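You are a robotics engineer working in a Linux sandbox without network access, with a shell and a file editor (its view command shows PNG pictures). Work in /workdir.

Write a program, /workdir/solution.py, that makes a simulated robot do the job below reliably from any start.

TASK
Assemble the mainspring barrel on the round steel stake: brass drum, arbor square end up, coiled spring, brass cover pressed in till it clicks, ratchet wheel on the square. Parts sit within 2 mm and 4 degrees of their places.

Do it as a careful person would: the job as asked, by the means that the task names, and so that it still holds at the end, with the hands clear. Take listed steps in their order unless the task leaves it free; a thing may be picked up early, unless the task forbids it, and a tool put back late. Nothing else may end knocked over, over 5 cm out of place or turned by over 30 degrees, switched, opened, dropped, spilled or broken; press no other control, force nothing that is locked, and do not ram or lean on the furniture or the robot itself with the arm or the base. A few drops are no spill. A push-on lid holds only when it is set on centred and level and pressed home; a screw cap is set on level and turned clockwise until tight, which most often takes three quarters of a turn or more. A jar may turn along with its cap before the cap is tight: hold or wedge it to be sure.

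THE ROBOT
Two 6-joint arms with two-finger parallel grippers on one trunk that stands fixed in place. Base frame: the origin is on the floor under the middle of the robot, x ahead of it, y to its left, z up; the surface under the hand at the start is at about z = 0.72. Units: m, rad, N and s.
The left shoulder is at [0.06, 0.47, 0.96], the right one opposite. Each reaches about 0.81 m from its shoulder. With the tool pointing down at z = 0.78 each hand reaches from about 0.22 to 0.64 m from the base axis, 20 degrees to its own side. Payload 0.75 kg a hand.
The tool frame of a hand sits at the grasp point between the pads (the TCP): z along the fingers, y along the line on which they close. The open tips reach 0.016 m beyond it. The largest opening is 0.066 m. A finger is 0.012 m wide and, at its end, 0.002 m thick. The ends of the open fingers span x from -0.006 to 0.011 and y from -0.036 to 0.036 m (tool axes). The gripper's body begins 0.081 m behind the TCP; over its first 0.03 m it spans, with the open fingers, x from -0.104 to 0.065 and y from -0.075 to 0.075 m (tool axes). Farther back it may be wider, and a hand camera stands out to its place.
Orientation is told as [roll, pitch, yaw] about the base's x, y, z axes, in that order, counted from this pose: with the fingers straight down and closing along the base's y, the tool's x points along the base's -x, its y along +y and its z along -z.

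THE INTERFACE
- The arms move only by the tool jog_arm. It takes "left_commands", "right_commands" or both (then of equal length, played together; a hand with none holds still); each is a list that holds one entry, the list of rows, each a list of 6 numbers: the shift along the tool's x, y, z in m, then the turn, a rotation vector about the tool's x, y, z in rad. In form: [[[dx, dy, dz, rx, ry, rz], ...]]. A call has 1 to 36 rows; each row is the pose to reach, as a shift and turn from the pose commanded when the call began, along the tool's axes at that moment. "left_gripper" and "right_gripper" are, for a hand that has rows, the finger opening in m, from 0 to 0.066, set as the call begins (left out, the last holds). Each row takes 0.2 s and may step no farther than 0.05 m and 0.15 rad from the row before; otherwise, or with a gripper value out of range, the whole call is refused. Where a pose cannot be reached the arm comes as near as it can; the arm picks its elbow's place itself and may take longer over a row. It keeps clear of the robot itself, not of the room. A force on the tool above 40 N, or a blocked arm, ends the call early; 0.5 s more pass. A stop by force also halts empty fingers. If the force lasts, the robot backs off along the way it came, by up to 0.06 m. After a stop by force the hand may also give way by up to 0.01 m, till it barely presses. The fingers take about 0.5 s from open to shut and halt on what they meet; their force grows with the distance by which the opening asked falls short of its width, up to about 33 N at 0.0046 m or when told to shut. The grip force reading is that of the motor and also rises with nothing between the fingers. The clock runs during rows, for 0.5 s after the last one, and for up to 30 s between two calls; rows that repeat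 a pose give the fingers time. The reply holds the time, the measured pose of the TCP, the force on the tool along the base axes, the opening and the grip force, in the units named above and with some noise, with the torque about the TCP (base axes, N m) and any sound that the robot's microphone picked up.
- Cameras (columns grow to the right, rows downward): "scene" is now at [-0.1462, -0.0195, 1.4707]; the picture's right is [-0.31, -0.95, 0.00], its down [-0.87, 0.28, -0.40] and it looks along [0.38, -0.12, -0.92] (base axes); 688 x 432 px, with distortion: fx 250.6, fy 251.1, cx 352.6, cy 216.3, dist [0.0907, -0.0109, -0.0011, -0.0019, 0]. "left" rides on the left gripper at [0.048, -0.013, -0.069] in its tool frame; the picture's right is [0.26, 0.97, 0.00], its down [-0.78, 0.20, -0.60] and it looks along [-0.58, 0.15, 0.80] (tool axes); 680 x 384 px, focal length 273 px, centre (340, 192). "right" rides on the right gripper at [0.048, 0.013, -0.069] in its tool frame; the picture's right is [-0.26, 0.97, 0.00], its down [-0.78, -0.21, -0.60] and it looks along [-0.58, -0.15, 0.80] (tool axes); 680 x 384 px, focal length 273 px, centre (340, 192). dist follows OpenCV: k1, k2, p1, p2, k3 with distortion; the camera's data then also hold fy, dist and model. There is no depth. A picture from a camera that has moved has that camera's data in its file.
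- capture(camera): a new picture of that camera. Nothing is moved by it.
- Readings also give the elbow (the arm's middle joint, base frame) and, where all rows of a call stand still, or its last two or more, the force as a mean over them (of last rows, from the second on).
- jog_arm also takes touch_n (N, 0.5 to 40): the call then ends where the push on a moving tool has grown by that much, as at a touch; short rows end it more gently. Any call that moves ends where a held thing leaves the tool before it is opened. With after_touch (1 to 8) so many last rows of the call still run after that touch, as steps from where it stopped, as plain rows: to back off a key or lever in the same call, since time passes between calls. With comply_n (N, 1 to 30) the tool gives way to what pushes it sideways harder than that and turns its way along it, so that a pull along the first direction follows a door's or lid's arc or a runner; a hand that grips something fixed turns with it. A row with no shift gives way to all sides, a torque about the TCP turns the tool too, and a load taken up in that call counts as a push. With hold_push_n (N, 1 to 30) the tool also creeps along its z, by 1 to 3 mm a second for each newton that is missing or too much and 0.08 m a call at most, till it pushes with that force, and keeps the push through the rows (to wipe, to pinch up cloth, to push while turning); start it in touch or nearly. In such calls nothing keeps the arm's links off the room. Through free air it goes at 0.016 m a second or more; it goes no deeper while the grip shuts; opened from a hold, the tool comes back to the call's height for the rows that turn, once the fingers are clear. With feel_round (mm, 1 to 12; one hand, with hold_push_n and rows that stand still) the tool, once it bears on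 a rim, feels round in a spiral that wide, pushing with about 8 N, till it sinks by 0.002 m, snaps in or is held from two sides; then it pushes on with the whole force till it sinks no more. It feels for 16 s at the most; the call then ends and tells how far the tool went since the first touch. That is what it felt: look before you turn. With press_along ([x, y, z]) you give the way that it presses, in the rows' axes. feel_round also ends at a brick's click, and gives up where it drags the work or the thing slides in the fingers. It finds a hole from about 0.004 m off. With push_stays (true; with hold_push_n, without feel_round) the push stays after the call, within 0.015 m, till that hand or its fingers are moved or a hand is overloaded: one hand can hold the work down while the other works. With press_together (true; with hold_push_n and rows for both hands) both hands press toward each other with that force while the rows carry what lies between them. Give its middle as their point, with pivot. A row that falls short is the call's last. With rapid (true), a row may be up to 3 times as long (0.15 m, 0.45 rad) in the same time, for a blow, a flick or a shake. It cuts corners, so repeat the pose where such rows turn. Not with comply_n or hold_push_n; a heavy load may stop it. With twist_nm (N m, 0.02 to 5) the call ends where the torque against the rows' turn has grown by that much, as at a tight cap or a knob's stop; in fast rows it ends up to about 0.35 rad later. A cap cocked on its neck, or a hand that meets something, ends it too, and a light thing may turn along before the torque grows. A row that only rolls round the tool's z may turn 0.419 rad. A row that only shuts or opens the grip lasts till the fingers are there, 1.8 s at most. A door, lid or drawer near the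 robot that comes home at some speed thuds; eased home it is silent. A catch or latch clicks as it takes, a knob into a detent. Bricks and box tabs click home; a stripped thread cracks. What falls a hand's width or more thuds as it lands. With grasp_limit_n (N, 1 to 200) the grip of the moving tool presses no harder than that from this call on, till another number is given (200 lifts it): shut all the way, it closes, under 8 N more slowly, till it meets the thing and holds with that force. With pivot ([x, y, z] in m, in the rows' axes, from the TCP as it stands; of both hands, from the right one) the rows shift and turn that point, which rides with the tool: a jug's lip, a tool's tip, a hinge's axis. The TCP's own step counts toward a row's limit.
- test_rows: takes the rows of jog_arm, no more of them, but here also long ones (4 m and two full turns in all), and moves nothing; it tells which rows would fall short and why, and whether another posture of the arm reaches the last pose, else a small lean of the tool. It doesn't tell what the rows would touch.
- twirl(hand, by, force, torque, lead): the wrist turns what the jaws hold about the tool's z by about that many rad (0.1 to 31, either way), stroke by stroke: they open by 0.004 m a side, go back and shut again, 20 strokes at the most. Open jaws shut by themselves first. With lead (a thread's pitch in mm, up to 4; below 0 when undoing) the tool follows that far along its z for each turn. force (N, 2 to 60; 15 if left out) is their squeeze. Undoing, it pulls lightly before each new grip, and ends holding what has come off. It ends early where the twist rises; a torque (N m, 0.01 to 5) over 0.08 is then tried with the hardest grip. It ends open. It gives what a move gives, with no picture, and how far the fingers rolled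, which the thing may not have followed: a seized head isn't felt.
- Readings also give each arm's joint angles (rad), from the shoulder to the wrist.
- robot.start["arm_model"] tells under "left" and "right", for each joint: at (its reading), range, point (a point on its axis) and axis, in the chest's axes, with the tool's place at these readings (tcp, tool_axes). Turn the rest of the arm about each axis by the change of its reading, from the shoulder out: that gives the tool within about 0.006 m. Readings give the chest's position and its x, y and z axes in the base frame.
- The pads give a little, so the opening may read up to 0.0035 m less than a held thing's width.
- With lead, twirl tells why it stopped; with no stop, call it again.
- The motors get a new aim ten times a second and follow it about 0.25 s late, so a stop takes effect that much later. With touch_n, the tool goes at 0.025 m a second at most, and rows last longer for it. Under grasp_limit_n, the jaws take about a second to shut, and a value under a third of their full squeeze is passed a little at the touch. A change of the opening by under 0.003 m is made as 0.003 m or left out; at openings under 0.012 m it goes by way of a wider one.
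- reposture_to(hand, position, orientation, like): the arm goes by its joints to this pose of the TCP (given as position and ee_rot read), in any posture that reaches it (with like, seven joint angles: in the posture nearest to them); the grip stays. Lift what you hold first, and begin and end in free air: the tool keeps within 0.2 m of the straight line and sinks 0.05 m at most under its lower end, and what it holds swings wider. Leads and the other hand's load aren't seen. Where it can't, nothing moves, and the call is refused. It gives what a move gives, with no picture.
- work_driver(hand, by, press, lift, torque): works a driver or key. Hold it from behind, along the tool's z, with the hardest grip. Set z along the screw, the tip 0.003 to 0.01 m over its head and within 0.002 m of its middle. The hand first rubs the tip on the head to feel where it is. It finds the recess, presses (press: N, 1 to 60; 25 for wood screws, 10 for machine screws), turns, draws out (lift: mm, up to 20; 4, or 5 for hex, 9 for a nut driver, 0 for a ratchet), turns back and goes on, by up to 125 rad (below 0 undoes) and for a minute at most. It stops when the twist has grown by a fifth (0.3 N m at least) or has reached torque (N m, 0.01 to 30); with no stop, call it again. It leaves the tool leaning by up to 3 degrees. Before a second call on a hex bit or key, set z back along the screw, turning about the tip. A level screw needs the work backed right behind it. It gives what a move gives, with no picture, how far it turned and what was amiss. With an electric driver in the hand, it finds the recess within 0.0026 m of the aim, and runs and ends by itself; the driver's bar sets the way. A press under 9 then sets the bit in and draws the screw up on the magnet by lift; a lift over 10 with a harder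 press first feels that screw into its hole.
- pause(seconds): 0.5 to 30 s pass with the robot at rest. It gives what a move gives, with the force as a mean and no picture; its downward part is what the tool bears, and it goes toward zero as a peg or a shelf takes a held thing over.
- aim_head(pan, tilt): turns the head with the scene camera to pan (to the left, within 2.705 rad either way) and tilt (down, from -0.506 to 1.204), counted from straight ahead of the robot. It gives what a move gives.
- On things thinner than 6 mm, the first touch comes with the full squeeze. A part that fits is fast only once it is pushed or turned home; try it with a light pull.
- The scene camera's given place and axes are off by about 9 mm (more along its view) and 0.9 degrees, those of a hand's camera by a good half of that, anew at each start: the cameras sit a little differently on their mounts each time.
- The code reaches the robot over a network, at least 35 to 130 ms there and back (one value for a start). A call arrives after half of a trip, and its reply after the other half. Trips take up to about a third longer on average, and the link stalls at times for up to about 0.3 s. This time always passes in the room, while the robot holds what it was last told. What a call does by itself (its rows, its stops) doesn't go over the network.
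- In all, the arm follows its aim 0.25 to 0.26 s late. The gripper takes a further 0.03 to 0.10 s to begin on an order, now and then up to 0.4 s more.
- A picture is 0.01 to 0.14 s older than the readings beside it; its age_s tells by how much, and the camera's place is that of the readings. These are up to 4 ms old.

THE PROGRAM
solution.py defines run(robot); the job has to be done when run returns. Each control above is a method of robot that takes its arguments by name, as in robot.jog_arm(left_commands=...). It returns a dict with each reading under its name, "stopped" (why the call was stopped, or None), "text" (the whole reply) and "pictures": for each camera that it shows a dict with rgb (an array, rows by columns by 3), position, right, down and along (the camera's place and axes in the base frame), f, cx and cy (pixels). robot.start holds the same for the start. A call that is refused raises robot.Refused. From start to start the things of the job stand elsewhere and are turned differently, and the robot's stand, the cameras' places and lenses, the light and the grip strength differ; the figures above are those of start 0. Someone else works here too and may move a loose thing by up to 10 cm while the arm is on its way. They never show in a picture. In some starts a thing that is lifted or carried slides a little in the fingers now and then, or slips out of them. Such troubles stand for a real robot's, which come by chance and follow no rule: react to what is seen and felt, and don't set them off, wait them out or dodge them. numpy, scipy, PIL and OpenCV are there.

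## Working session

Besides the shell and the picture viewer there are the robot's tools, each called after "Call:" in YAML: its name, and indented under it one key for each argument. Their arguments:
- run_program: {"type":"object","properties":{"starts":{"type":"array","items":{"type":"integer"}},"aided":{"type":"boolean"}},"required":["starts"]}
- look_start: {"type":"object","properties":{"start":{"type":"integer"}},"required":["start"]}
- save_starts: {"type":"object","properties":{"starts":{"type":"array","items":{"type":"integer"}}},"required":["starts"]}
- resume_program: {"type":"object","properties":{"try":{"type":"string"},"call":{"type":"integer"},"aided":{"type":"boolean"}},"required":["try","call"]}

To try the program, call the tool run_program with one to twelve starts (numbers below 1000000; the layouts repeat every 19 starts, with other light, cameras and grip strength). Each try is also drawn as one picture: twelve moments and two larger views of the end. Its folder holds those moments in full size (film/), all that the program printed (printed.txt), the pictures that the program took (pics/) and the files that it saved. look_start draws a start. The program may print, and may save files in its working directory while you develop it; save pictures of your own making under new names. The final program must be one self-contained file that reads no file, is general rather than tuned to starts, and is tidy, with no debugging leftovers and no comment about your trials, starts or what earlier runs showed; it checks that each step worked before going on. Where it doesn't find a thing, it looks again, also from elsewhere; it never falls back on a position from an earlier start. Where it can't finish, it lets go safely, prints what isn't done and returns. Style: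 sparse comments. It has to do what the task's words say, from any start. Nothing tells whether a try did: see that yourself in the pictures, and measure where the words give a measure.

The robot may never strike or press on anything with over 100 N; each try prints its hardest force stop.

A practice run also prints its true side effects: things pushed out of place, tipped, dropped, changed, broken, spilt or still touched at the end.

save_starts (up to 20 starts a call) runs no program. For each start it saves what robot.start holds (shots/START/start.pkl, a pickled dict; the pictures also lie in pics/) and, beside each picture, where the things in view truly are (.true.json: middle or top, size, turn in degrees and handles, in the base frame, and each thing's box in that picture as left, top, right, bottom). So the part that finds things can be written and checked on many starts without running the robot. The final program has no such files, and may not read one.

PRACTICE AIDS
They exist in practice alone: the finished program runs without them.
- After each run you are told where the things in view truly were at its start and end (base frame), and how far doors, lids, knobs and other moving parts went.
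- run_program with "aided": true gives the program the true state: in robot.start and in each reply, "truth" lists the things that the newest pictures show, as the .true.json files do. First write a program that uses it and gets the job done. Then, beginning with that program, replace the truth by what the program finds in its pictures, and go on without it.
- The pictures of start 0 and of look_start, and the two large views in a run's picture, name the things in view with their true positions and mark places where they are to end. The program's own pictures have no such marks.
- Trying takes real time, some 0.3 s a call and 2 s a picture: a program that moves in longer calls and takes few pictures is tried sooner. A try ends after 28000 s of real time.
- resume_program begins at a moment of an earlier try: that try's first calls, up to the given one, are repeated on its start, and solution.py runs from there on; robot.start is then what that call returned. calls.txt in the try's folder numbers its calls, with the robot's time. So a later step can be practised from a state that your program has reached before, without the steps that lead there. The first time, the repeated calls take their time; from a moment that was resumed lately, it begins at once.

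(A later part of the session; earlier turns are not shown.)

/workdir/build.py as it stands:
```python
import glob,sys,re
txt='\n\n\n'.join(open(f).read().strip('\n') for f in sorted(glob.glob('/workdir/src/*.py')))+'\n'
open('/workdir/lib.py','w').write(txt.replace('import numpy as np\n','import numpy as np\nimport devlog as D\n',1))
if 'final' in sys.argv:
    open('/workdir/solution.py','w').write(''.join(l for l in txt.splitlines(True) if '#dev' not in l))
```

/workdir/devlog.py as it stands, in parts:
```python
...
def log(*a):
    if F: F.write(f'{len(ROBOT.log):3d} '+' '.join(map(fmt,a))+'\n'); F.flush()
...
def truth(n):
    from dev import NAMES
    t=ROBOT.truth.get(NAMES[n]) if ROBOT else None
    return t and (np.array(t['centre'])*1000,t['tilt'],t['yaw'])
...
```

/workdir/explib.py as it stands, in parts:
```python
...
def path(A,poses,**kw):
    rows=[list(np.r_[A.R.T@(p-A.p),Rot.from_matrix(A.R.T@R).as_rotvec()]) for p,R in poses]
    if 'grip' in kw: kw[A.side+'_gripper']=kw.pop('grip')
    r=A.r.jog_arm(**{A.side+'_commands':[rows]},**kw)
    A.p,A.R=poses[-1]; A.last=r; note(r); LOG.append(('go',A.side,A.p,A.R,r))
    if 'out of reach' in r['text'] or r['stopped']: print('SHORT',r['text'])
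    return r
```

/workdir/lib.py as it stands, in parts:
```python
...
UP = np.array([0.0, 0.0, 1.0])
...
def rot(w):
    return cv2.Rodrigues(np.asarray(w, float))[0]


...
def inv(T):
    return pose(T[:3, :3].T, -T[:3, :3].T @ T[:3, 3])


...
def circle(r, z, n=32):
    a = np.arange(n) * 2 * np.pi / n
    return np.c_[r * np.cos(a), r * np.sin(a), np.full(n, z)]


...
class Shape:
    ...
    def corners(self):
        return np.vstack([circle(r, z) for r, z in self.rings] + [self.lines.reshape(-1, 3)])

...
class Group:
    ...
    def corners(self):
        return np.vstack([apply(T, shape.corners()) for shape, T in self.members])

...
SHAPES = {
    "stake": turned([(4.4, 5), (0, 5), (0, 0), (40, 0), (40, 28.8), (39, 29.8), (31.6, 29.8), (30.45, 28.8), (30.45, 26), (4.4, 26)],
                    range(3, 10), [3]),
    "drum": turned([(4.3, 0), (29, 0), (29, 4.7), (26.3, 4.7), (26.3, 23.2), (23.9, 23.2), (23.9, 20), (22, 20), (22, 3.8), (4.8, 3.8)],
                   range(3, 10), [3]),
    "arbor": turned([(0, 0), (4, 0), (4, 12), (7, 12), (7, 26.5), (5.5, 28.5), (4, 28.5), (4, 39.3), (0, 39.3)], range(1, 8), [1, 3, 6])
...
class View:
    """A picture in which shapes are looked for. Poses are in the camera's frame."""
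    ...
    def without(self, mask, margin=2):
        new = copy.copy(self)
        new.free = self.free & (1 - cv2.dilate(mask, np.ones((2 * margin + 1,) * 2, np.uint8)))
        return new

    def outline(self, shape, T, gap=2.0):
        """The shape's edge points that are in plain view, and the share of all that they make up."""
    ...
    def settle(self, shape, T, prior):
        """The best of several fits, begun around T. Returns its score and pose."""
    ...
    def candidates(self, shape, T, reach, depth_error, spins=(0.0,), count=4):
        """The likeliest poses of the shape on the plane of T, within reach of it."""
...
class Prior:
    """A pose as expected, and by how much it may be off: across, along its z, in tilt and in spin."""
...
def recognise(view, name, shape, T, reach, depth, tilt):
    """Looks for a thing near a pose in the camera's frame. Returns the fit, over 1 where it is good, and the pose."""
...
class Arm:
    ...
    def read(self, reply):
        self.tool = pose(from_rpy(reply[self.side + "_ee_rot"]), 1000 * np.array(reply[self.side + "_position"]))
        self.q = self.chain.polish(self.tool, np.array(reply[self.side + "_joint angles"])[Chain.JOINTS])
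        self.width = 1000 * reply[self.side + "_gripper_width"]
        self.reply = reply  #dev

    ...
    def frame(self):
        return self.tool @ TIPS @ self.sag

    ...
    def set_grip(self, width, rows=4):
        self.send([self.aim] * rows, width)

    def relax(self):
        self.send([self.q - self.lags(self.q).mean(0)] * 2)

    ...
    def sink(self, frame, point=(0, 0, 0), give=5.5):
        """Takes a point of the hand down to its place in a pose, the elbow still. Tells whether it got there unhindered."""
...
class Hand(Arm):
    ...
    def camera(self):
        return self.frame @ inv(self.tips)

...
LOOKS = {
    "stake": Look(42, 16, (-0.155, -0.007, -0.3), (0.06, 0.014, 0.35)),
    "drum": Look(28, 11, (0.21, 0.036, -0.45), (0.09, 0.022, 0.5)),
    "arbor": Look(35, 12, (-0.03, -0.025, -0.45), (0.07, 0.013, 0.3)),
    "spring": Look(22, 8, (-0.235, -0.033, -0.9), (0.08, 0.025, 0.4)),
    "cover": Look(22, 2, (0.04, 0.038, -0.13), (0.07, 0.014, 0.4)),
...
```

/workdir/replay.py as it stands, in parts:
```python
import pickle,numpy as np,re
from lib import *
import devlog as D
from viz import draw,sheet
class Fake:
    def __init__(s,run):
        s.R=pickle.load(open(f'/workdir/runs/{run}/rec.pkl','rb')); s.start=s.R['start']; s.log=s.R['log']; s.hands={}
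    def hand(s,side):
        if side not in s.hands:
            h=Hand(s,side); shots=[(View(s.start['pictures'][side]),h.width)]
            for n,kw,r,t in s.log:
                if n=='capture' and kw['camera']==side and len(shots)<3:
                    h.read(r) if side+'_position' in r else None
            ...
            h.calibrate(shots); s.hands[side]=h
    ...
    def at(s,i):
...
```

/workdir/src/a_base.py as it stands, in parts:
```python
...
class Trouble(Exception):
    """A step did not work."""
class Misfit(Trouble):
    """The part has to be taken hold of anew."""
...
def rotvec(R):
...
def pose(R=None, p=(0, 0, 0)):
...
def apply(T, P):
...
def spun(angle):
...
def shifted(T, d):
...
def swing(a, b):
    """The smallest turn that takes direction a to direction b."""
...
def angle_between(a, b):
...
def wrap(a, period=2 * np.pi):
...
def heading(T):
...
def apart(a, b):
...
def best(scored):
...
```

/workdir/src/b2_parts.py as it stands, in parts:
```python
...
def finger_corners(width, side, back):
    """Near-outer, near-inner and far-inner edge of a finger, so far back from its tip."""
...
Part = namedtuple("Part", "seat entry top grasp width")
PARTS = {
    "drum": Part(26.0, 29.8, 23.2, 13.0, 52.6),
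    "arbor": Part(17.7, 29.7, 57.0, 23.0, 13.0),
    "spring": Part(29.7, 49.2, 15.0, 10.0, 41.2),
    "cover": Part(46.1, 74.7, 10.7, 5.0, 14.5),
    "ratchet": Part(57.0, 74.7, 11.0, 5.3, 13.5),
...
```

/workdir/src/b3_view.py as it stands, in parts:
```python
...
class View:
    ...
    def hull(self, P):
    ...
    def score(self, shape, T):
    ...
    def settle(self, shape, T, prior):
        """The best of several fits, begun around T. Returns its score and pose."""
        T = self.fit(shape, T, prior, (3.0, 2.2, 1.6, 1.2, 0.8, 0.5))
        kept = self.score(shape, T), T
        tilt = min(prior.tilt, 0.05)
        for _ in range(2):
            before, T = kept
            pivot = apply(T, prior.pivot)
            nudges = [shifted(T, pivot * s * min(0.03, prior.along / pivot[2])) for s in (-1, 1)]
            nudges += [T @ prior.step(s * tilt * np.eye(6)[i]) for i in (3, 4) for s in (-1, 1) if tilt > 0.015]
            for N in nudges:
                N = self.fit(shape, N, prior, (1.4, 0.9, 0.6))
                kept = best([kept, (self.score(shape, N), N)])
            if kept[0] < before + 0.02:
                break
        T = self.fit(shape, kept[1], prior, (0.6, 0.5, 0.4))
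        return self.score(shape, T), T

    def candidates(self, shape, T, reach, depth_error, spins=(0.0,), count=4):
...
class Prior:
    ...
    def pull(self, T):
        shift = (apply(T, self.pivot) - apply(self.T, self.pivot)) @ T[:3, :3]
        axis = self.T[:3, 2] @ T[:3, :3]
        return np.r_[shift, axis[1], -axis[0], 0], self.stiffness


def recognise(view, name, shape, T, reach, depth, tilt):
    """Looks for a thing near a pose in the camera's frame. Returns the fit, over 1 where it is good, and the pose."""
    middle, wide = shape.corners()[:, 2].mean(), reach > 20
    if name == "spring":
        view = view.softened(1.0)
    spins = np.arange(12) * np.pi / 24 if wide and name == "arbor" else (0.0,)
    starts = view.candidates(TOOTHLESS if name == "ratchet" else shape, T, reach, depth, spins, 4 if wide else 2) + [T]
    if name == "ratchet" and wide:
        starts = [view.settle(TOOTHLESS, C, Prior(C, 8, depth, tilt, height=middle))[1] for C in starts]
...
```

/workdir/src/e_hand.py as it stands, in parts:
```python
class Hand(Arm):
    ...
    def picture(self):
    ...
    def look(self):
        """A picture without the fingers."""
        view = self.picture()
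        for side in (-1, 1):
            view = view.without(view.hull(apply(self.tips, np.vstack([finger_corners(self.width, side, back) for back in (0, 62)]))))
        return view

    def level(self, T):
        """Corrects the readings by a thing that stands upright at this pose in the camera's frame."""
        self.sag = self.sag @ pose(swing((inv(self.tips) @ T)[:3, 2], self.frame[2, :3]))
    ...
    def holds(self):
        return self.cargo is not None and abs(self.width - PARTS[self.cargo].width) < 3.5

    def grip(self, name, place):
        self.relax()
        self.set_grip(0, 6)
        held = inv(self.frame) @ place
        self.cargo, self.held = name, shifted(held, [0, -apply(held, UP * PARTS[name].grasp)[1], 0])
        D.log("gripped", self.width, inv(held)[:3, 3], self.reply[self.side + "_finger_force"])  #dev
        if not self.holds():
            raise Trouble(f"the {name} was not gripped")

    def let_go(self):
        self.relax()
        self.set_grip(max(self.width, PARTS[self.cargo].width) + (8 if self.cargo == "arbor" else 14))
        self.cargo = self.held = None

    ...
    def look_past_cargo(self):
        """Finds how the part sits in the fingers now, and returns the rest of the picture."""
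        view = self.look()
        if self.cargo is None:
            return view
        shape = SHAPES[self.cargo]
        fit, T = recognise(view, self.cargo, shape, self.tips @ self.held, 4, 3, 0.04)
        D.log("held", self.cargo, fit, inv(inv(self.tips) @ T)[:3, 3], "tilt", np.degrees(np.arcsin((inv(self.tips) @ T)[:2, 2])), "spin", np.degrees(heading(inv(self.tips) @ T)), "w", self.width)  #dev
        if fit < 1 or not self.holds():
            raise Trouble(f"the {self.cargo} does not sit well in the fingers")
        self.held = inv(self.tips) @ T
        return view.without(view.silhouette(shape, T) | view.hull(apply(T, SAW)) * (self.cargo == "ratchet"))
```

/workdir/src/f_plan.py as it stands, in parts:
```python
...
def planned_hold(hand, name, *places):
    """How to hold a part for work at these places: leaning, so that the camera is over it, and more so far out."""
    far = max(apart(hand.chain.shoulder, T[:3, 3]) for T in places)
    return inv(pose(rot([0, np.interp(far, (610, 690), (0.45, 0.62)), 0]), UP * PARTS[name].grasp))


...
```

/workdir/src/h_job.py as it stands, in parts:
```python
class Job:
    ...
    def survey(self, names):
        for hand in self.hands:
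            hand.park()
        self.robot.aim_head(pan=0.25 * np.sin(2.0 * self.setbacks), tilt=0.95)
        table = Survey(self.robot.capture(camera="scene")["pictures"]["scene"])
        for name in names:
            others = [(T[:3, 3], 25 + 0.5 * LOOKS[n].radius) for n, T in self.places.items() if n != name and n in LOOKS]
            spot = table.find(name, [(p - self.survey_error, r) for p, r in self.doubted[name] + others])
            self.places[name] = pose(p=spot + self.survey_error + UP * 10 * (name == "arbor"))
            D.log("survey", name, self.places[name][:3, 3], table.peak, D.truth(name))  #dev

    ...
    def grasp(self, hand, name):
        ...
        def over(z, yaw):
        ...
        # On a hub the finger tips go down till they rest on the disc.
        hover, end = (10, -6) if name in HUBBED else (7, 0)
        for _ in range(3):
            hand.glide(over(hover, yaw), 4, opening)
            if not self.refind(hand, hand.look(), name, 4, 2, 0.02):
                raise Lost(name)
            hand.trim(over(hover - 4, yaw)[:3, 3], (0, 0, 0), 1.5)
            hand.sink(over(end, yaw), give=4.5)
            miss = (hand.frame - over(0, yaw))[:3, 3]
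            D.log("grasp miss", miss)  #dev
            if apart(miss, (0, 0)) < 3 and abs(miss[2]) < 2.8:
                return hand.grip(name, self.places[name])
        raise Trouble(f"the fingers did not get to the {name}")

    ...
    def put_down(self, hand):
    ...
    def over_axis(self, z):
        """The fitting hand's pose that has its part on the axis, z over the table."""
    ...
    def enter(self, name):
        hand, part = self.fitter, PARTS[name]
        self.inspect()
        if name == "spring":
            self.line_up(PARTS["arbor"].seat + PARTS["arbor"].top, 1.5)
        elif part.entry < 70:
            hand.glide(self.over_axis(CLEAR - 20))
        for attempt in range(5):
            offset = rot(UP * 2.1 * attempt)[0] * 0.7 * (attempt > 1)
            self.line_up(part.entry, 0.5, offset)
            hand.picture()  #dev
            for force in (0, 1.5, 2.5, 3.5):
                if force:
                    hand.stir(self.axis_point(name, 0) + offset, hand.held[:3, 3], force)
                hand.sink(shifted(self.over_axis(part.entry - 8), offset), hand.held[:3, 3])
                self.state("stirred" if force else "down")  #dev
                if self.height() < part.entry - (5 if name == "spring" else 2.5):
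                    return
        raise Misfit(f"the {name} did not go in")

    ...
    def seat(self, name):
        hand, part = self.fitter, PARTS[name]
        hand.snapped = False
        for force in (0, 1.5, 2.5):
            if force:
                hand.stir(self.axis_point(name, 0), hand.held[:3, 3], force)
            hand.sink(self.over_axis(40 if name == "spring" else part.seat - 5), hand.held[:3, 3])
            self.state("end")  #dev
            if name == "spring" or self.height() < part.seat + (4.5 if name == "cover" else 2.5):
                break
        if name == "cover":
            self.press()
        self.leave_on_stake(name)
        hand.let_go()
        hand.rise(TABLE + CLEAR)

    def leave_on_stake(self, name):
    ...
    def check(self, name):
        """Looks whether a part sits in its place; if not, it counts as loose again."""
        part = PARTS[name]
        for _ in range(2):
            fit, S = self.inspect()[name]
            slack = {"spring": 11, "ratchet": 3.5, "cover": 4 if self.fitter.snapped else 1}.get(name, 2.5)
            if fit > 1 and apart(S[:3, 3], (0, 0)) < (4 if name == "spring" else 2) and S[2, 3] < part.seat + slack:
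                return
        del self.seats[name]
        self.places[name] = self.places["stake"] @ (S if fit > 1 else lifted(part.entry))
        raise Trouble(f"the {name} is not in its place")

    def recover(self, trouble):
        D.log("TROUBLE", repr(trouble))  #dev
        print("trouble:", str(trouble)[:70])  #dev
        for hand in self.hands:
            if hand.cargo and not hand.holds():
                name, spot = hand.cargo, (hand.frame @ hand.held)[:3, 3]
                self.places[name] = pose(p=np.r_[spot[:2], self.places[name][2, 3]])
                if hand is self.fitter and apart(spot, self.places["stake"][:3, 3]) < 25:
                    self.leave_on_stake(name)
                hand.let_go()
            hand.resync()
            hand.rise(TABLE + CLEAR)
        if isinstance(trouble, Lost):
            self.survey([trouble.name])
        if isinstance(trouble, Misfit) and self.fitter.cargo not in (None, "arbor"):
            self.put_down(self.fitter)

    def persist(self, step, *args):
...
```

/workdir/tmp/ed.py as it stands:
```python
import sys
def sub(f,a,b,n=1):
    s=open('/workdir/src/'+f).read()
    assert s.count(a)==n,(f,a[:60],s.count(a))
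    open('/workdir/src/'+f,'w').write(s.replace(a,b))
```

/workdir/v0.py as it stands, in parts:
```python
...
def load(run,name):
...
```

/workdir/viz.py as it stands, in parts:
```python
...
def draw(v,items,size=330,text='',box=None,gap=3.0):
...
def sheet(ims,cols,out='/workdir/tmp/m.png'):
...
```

View /workdir/tmp/s.png

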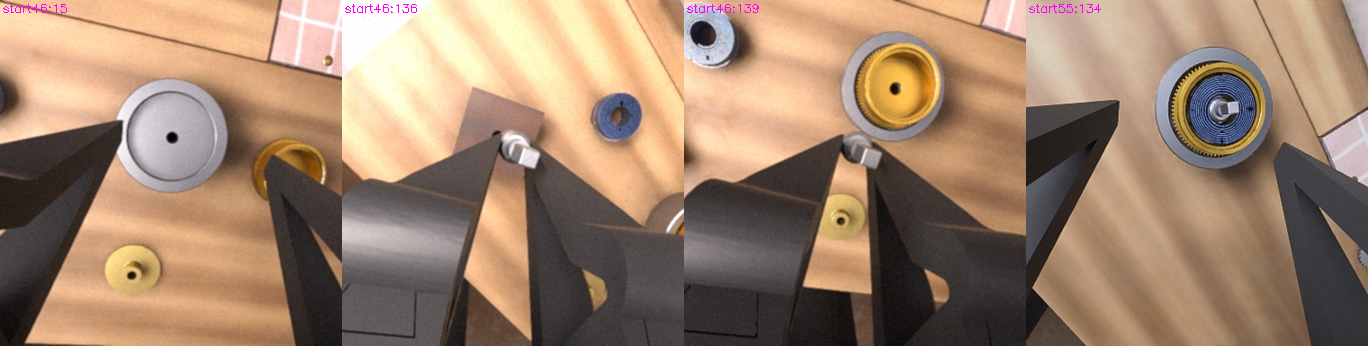

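```bash
cd /workdir && cat > tmp/r5.py <<'E'
import sys; sys.path.insert(0,'/workdir')
from replay import *
ims=[]
f=Fake('021_start46'); h,v=f.at(15)
T0=inv(h.camera)@pose(p=(441.9,-13.7,720)); S=SHAPES['stake']
for C in v.candidates(S,T0,45,10)+[T0]:
    sc,T=v.settle(S,C,Prior(C,8,10,.07,1e-4,S.corners()[:,2].mean()))
    print((h.camera@C)[:3,3],sc,(h.camera@T)[:3,3],np.degrees((h.camera@T)[:2,2]))
fit,T=recognise(v,'stake',S,T0,45,10,.07); ims.append(draw(v,[(S,T)],300,'15'))
for c in (136,139,142):
    h,v=f.at(c); S=SHAPES['arbor']
    held=inv(pose(rot([0,.45,0]),(0,0,23.5)))@spun(np.radians(174.5))
    T0=h.tips@held
    for C in v.candidates(S,T0,4,3,count=2)+[T0]:
        sc,T=v.settle(S,C,Prior(C,8,3,.04,.1,S.corners()[:,2].mean()))
        print(c,inv(inv(h.tips)@C)[:3,3],round(sc,2),inv(inv(h.tips)@T)[:3,3],len(v.outline(S,T)[0]))
    ims.append(draw(v,[(S,T)],300,f'{c}'))
sheet(ims,4,'tmp/s.png')
E
python3 tmp/r5.py;  grep -A1 -B3 "TROUBLE.*ratchet" runs/021_start55/log.txt | cut -c1-150
```

```text
[422.96   7.74 700.05] 0.33304650810884595 [423.83   0.7  719.59] [ 0.01 20.79]
[426.21   2.83 728.55] 0.2562224485351419 [433.67   8.06 743.51] [-19.12  -3.86]
[415.31 -91.02 700.05] 0.18497176910236307 [415.15 -98.03 695.72] [-3.    7.21]
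[412.03 -79.92 728.55] 0.13450558721457864 [408.75 -79.95 723.35] [ 7.53 -3.53]
[441.9 -13.7 720. ] 0.02921770197232947 [441.63 -12.22 718.36] [-0.5   0.61]
136 [-0.7   0.35 23.5 ] 0.5 [-0.61 -0.08 23.59] 130
136 [ 0.  -0.  23.5] 0.5 [-0.61 -0.09 23.62] 130
139 [-0.98 -0.04 18.4 ] 0.4 [-0.64  0.06 23.77] 126
139 [ 0.72  1.89 29.14] 0.34 [ 1.03  2.3  36.04] 122
139 [ 0.  -0.  23.5] 0.31 [ 0.87  1.97 34.17] 122
142 [-0.7   0.35 23.5 ] 0.49 [-0.58  0.15 24.74] 127
142 [ 0.  -0.  23.5] 0.48 [-0.58  0.15 24.73] 127
255 refind ratchet 2.02 d [-0.3 0.6 -3.3] sag [2.7 1.2 -1.6] at [340.7 63.2 713.9]
256 yaw left 4.45 cost -0.77 [1.1 1.1 0.9 -0.3 1.5 -0.6]
258 refind ratchet 0.04 d [0.0 0.0 0.0] sag [2.7 1.2 -1.6] at [340.7 63.2 713.9]
258 TROUBLE Lost('the ratchet was not found')
263 survey ratchet [338.7 -14.6 720.0] 0.63 (array([345., -17., 726.]), 0, 48.0)
```

View /workdir/tmp/s.png

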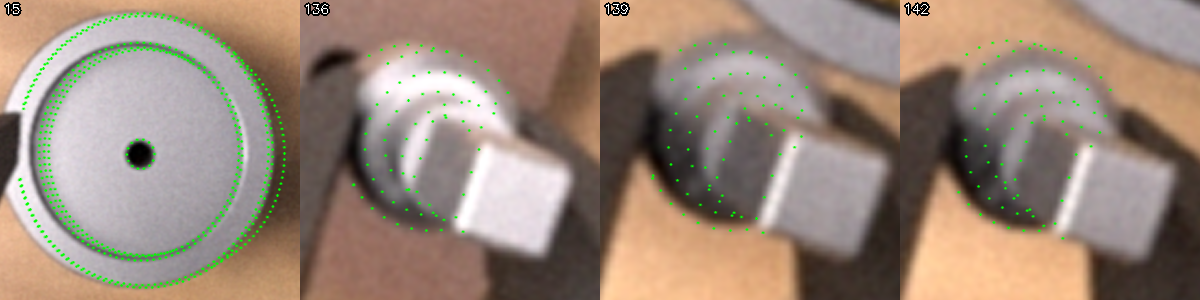

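```bash
cd /workdir && cat > tmp/mkset.py <<'E'
import sys,glob; sys.path.insert(0,'/workdir')
from replay import *
out=[]; held=[]
for d in sorted(glob.glob('runs/01[579]_*')+glob.glob('runs/021_*')):
    run=d.split('/')[1]
    f=Fake(run); seen=set(); first=True; part=None; flipped=False
    lines=open(d+'/log.txt').read().split('\n')
    for k,l in enumerate(lines):
        w=l.split()
        if '=====' in l: part=w[2]
        if len(w)>3 and w[1]=='held' and w[2]=='arbor':
            h,v=f.at(int(w[0])); vs=[np.array(x.split(),float) for x in re.findall(r'\[(.*?)\]',l)]
            held.append(dict(run=run,c=int(w[0]),rgb=v.rgb.astype(np.uint8),free=v.free,K=v.K,tips=h.tips,p=vs[0],tilt=vs[1],spin=float(w[-3]),fit=float(w[3])))
        if len(w)>3 and w[1]=='refind' and int(w[0]) not in seen:
            c=int(w[0]); seen.add(c)
            if w[2]=='stake' and part is not None: continue
            if run=='021_start53' and c>258 or run=='021_start55' and 136<c<160: continue
            h,v=f.at(c)
            vs=[np.array(x.split(),float) for x in re.findall(r'\[(.*?)\]',l)]
            h.sag=pose(rot(np.radians(vs[1])))
            if h.frame[2,3]<790: continue
            t=f.truth.get(D.NAMES[w[2]])
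            if t is None or apart(vs[2],1000*np.array(t['centre']))>35 or t['centre'][2]>.76: continue
            T=inv(h.camera)@pose(p=vs[2])
            if w[2]=='stake' and sum(e['run']==run and e['name']=='stake' for e in out)>1: continue
            out.append(dict(run=run,c=c,name=w[2],fit=float(w[3]),rgb=v.rgb.astype(np.uint8),free=v.free,K=v.K,T=T,cam=h.camera))
pickle.dump(out,open('tmp/wide.pkl','wb')); pickle.dump(held,open('tmp/held.pkl','wb')); print(len(out),len(held))
E
python3 tmp/mkset.py; cat > twide.py <<'E'
import sys; sys.path.insert(0,'/workdir')
from replay import *
import multiprocessing as mp,time
cv2.setNumThreads(1)
S=pickle.load(open('tmp/wide.pkl','rb'))
def mk(e):
    v=View(dict(rgb=e['rgb'],f=e['K'][0,0],cx=e['K'][0,2]+.5,cy=e['K'][1,2]+.5)); v.free=e['free']; return v
def one(i):
    e=S[i]; v=mk(e); r=np.random.default_rng(i); out=[]; n=e['name']
    for k in range(2):
        W=pose(rot(np.r_[r.normal(0,.04,2),0])); cam=e['cam']; P=cam@e['T']
        T0=inv(cam)@shifted(pose(W[:3,:3],P[:3,3]),np.r_[r.normal(0,12,2),r.normal(0,5)])
        t=time.time(); fit,T=recognise(v,n,SHAPES['arbor in block' if n=='arbor' else n],T0,45,10,.002 if n=='spring' else .07)
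        Q=cam@T; out.append((fit,apart(Q[:3,3],P[:3,3]),Q[2,3]-P[2,3],np.degrees(angle_between(Q[:3,2],UP)),time.time()-t))
    return out
with mp.Pool(2) as p: R=np.array(p.map(one,range(len(S))))
N=np.array([e['name'] for e in S])
for n in LOOKS:
    a=R[N==n].reshape(-1,5)
    print(n,len(a),'fit pct',np.percentile(a[:,0],[0,2,10,50]),'miss',(a[:,0]<1).sum(),'tilt',np.percentile(a[:,3],[50,90,100]),'dz',np.percentile(abs(a[:,2]),[50,90,100]),'t',a[:,4].mean().round(2))
for e,r in zip(S,R):
    for a in r:
        if a[0]<1.05 or (a[3]>7 and e['name']!='spring'): print(e['run'],e['c'],e['name'],e['fit'],a)
E
time python3 twide.py
```

```text
257 77
stake 100 fit pct [0.88 1.57 1.66 1.85] miss 1 tilt [ 0.11  0.35 18.23] dz [0.03 0.13 1.03] t 0.55
drum 80 fit pct [1.24 1.25 1.59 1.74] miss 0 tilt [0.07 0.13 0.3 ] dz [0.03 0.09 0.16] t 0.41
arbor 96 fit pct [1.5  1.51 1.62 1.9 ] miss 0 tilt [0.05 0.07 0.5 ] dz [0.02 0.04 0.06] t 1.01
spring 68 fit pct [1.31 1.35 1.5  1.73] miss 0 tilt [2.92 4.51 8.22] dz [0.26 0.69 2.86] t 0.14
cover 92 fit pct [1.57 1.59 1.79 2.  ] miss 0 tilt [0.45 1.14 3.43] dz [0.06 0.18 0.25] t 0.22
ratchet 78 fit pct [0.92 1.14 1.25 1.8 ] miss 1 tilt [0.25 2.29 8.65] dz [0.29 4.27 8.78] t 1.07
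017_start7 202 ratchet 0.81 [1.49 4.83 8.78 7.83 1.13]
017_start7 202 ratchet 0.81 [1.56 4.88 7.4  7.99 1.09]
017_start7 211 ratchet 0.97 [1.68 3.54 0.83 8.48 1.07]
017_start7 211 ratchet 0.97 [1.68 3.51 0.46 8.65 1.08]
019_start7 15 stake 1.84 [ 0.88  9.76 -0.81 18.23  0.47]
021_start44 351 ratchet 1.19 [0.92 0.32 4.98 2.18 1.06]
real	2m30.614s
user	4m56.374s
sys	0m0.333s
```

```bash
cd /workdir && python3 - <<'E'
import sys; sys.path.insert(0,'tmp')
from ed import sub
sub('b3_view.py','''        T = self.fit(shape, T, prior, (3.0, 2.2, 1.6, 1.2, 0.8, 0.5))
        kept = self.score(shape, T), T
''','''        def rated(T):
            return self.score(shape, T) * prior.credit(T), T

        kept = best(rated(self.fit(shape, T, p, (3.0, 2.2, 1.6, 1.2, 0.8, 0.5))) for p in (prior, prior.untiltable()))
''')
sub('b3_view.py','''                N = self.fit(shape, N, prior, (1.4, 0.9, 0.6))
                kept = best([kept, (self.score(shape, N), N)])
''','''                kept = best([kept, rated(self.fit(shape, N, prior, (1.4, 0.9, 0.6)))])
''')
sub('b3_view.py','''        T = self.fit(shape, kept[1], prior, (0.6, 0.5, 0.4))
        return self.score(shape, T), T
''','''        return rated(self.fit(shape, kept[1], prior, (0.6, 0.5, 0.4)))
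''')
sub('b3_view.py','''axis[1], -axis[0], 0], self.stiffness
''','''axis[1], -axis[0], 0], self.stiffness

    def credit(self, T):
        error, stiffness = self.pull(T)
        return 1 / (1 + (error @ stiffness @ error / 30) ** 2)

    def untiltable(self):
        new = copy.copy(self)
        new.stiffness = self.stiffness * [1, 1, 1, 300, 300, 1]
        return new
''')
E
python3 build.py; time python3 twide.py; cat > tmp/r6.py <<'E'
import sys; sys.path.insert(0,'/workdir')
from replay import *
H=pickle.load(open('tmp/held.pkl','rb')); S=SHAPES['arbor']; ims=[]; R=[]
for i,e in enumerate(H):
    v=View(dict(rgb=e['rgb'],f=e['K'][0,0],cx=e['K'][0,2]+.5,cy=e['K'][1,2]+.5)); v.free=e['free']
    z=np.r_[np.sin(np.radians(e['tilt'])),0]; z[2]=np.sqrt(1-z@z)
    Rm=swing(UP,z); Rm=Rm@rot(UP*(np.radians(e['spin'])-heading(Rm)))
    for _ in range(3): Rm=Rm@rot(UP*wrap(np.radians(e['spin'])-heading(Rm)))
    p=e['p'] if e['p'][2]<30 else np.array([0,0,24])
    T0=e['tips']@pose(Rm,-Rm@p)
    f0,T=recognise(v,'arbor',S,T0,4,3,.04)
    w=copy.copy(v); w.free=v.free|v.hull(apply(T0,np.vstack([circle(4.5,45),circle(5.5,58)])))
    f1,U=recognise(w,'arbor',S,T0,4,3,.04)
    d=inv(T)@U; R.append([f0,f1,*d[:3,3],*np.degrees(rotvec(d[:3,:3]))])
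    if i%13==0: ims.append(draw(w,[(S,U)],200,f"{e['run'][4:]} {f1:.2f}",gap=2))
R=np.array(R); print(np.percentile(R,[0,10,50,90,100],axis=0)); sheet(ims,6,'tmp/s.png')
E
python3 tmp/r6.py
```

```text
stake 100 fit pct [1.57 1.58 1.66 1.85] miss 0 tilt [0.11 0.35 2.84] dz [0.03 0.1  1.03] t 0.68
drum 80 fit pct [1.23 1.25 1.58 1.73] miss 0 tilt [0.07 0.14 0.62] dz [0.03 0.08 0.35] t 0.5
arbor 96 fit pct [1.5  1.51 1.62 1.89] miss 0 tilt [0.05 0.07 0.5 ] dz [0.02 0.04 0.06] t 1.1
spring 68 fit pct [1.31 1.35 1.5  1.73] miss 0 tilt [2.92 4.51 8.22] dz [0.24 0.69 2.86] t 0.17
cover 92 fit pct [1.57 1.6  1.79 1.99] miss 0 tilt [0.45 1.33 2.72] dz [0.06 0.16 0.25] t 0.27
ratchet 78 fit pct [0.83 1.14 1.21 1.8 ] miss 1 tilt [0.25 2.55 8.65] dz [0.29 3.04 8.78] t 1.28
017_start7 202 ratchet 0.81 [1.49 4.83 8.78 7.83 1.19]
017_start7 202 ratchet 0.81 [1.55 4.89 7.45 7.96 1.2 ]
017_start7 211 ratchet 0.97 [1.68 3.54 0.83 8.48 1.16]
017_start7 211 ratchet 0.97 [1.68 3.51 0.46 8.65 1.19]
021_start44 351 ratchet 1.19 [0.83 0.51 8.36 3.28 1.41]
[[ 0.96  0.97 -0.39 -0.57 -0.73 -1.19 -0.73 -5.63]
 [ 1.23  1.21 -0.09 -0.16 -0.47 -0.28 -0.18 -1.23]
 [ 1.5   1.52 -0.   -0.   -0.12 -0.01  0.01  0.18]
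 [ 1.8   1.79  0.11  0.11  0.38  0.14  0.19  1.28]
 [ 2.01  1.94  1.57  2.18 11.33  0.77  0.72  6.64]]
real	2m56.725s
user	5m47.779s
sys	0m0.465s
```

View /workdir/tmp/s.png

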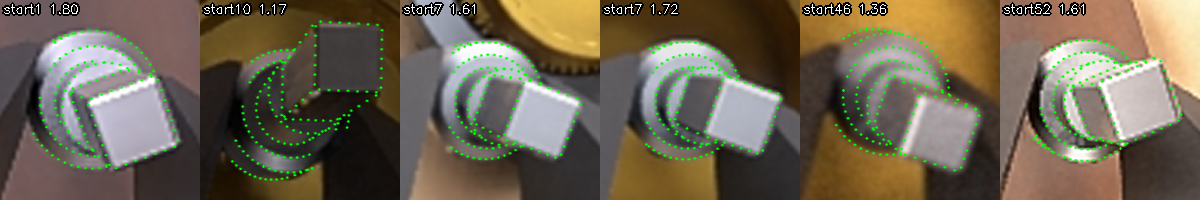

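```bash
cd /workdir && python3 - <<'E'
import sys; sys.path.insert(0,'tmp')
from ed import sub
sub('f_plan.py','''    """How to hold a part for work at these places: leaning, so that the camera is over it, and more so far out."""''',
'''    """How to hold a part for work at these places: near the tips' low corner, leaning so that the camera is over it."""''')
sub('f_plan.py','UP * PARTS[name].grasp))','(-2.5, 0, PARTS[name].grasp)))')
sub('b2_parts.py','Part(26.0, 29.8, 23.2, 13.0, 52.6)','Part(26.0, 29.8, 23.2, 11.5, 52.6)')
sub('e_hand.py','''        view = self.picture()
        for side in (-1, 1):
            view = view.without(view.hull(apply(self.tips, np.vstack([finger_corners(self.width, side, back) for back in (0, 62)]))))
        return view
''','''        view = self.picture()
        fingers = [np.vstack([finger_corners(self.width, side, back) for back in (0, 62)]) for side in (-1, 1)]
        rest = view.without(view.hull(apply(self.tips, fingers[0])) | view.hull(apply(self.tips, fingers[1])))
        if self.cargo == "arbor":
            rest.free |= view.free & view.hull(apply(self.tips @ self.held, np.vstack([circle(4.5, 45), circle(5.5, 58)])))
        return rest
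''')
sub('e_hand.py','''        return self.cargo is not None and abs(self.width - PARTS[self.cargo].width) < 3.5
''','''        return self.cargo is not None and self.width > 3
''')
sub('e_hand.py','''        if not self.holds():
            raise Trouble(f"the {name} was not gripped")

    def let_go(self):
        self.relax()
        self.set_grip(max(self.width, PARTS[self.cargo].width) + (8 if self.cargo == "arbor" else 14))
''','''        if abs(self.width - PARTS[name].width) > 3.5:
            self.let_go()
            raise Trouble(f"the {name} was not gripped")

    def let_go(self, gap=14):
        self.relax()
        self.set_grip(max(self.width, PARTS[self.cargo].width) + gap)
''')
sub('e_hand.py','self.tips @ self.held, 4, 3, 0.04)','self.tips @ self.held, 4, 4, 0.04)')
sub('e_hand.py','''        if fit < 1 or not self.holds():
            raise Trouble(f"the {self.cargo} does not sit well in the fingers")
        self.held = inv(self.tips) @ T
''','''        if fit < 0.8 or not self.holds():
            raise Trouble(f"the {self.cargo} does not sit well in the fingers")
        self.held = inv(self.tips) @ T
        if self.cargo != "arbor" and PARTS[self.cargo].top - inv(self.held)[2, 3] < (1.5 if self.cargo == "spring" else 3):
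            raise Misfit(f"the {self.cargo} has slid to the very tips of the fingers")
''')
sub('h_job.py','''            miss = (hand.frame - over(0, yaw))[:3, 3]
''','''            miss = (hand.frame - over(0, yaw))[:3, 3] @ rot(UP * yaw)
''')
sub('h_job.py','if apart(miss, (0, 0)) < 3 and abs(miss[2]) < 2.8:','if np.all(np.abs(miss) < [2.8, 4.5, 2.8]):')
sub('h_job.py','hand.sink(self.over_axis(40 if name == "spring" else part.seat - 5), hand.held[:3, 3])','hand.sink(self.over_axis(SPRING_RELEASE if name == "spring" else part.seat - 5), hand.held[:3, 3])')
sub('h_job.py','''                hand.sink(shifted(self.over_axis(part.entry - 8), offset), hand.held[:3, 3])
''','''                hand.sink(shifted(self.over_axis(SPRING_RELEASE if name == "spring" else part.entry - 8), offset), hand.held[:3, 3])
''')
sub('h_job.py','''        self.leave_on_stake(name)
        hand.let_go()
''','''        self.leave_on_stake(name)
        hand.let_go({"arbor": 6, "spring": 3.5}.get(name, 14))
''')
sub('h_job.py','slack = {"spring": 11,','slack = {"spring": 14.5,')
sub('b2_parts.py','KEYED =','SPRING_RELEASE = 41.8\nKEYED =')
sub('h_job.py','''        if isinstance(trouble, Misfit) and self.fitter.cargo not in (None, "arbor"):
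            self.put_down(self.fitter)
''','''        for hand in self.hands:
            if isinstance(trouble, Misfit) and hand.cargo not in (None, "arbor"):
                self.put_down(hand)
''')
E
grep -h "arbor alone" runs/02*/log.txt runs/019*/log.txt | awk '{print $4}' | sort -n | tr '\n' ' '; python3 build.py
```

```text
0.34 0.34 0.35 0.36 0.39 0.39 0.39 0.39 0.40 0.41 0.41 0.42 0.42 0.42 0.43 0.43 0.44 0.44 0.44 0.45 0.46 0.46 0.47 0.48 0.48 0.48 0.48 0.49 0.50 0.51 0.51 0.51 0.52 0.53 0.53 0.53 0.54 0.55 0.56 0.57 0.59 0.59 0.60 0.60 0.61 0.61 0.64 0.64 
```

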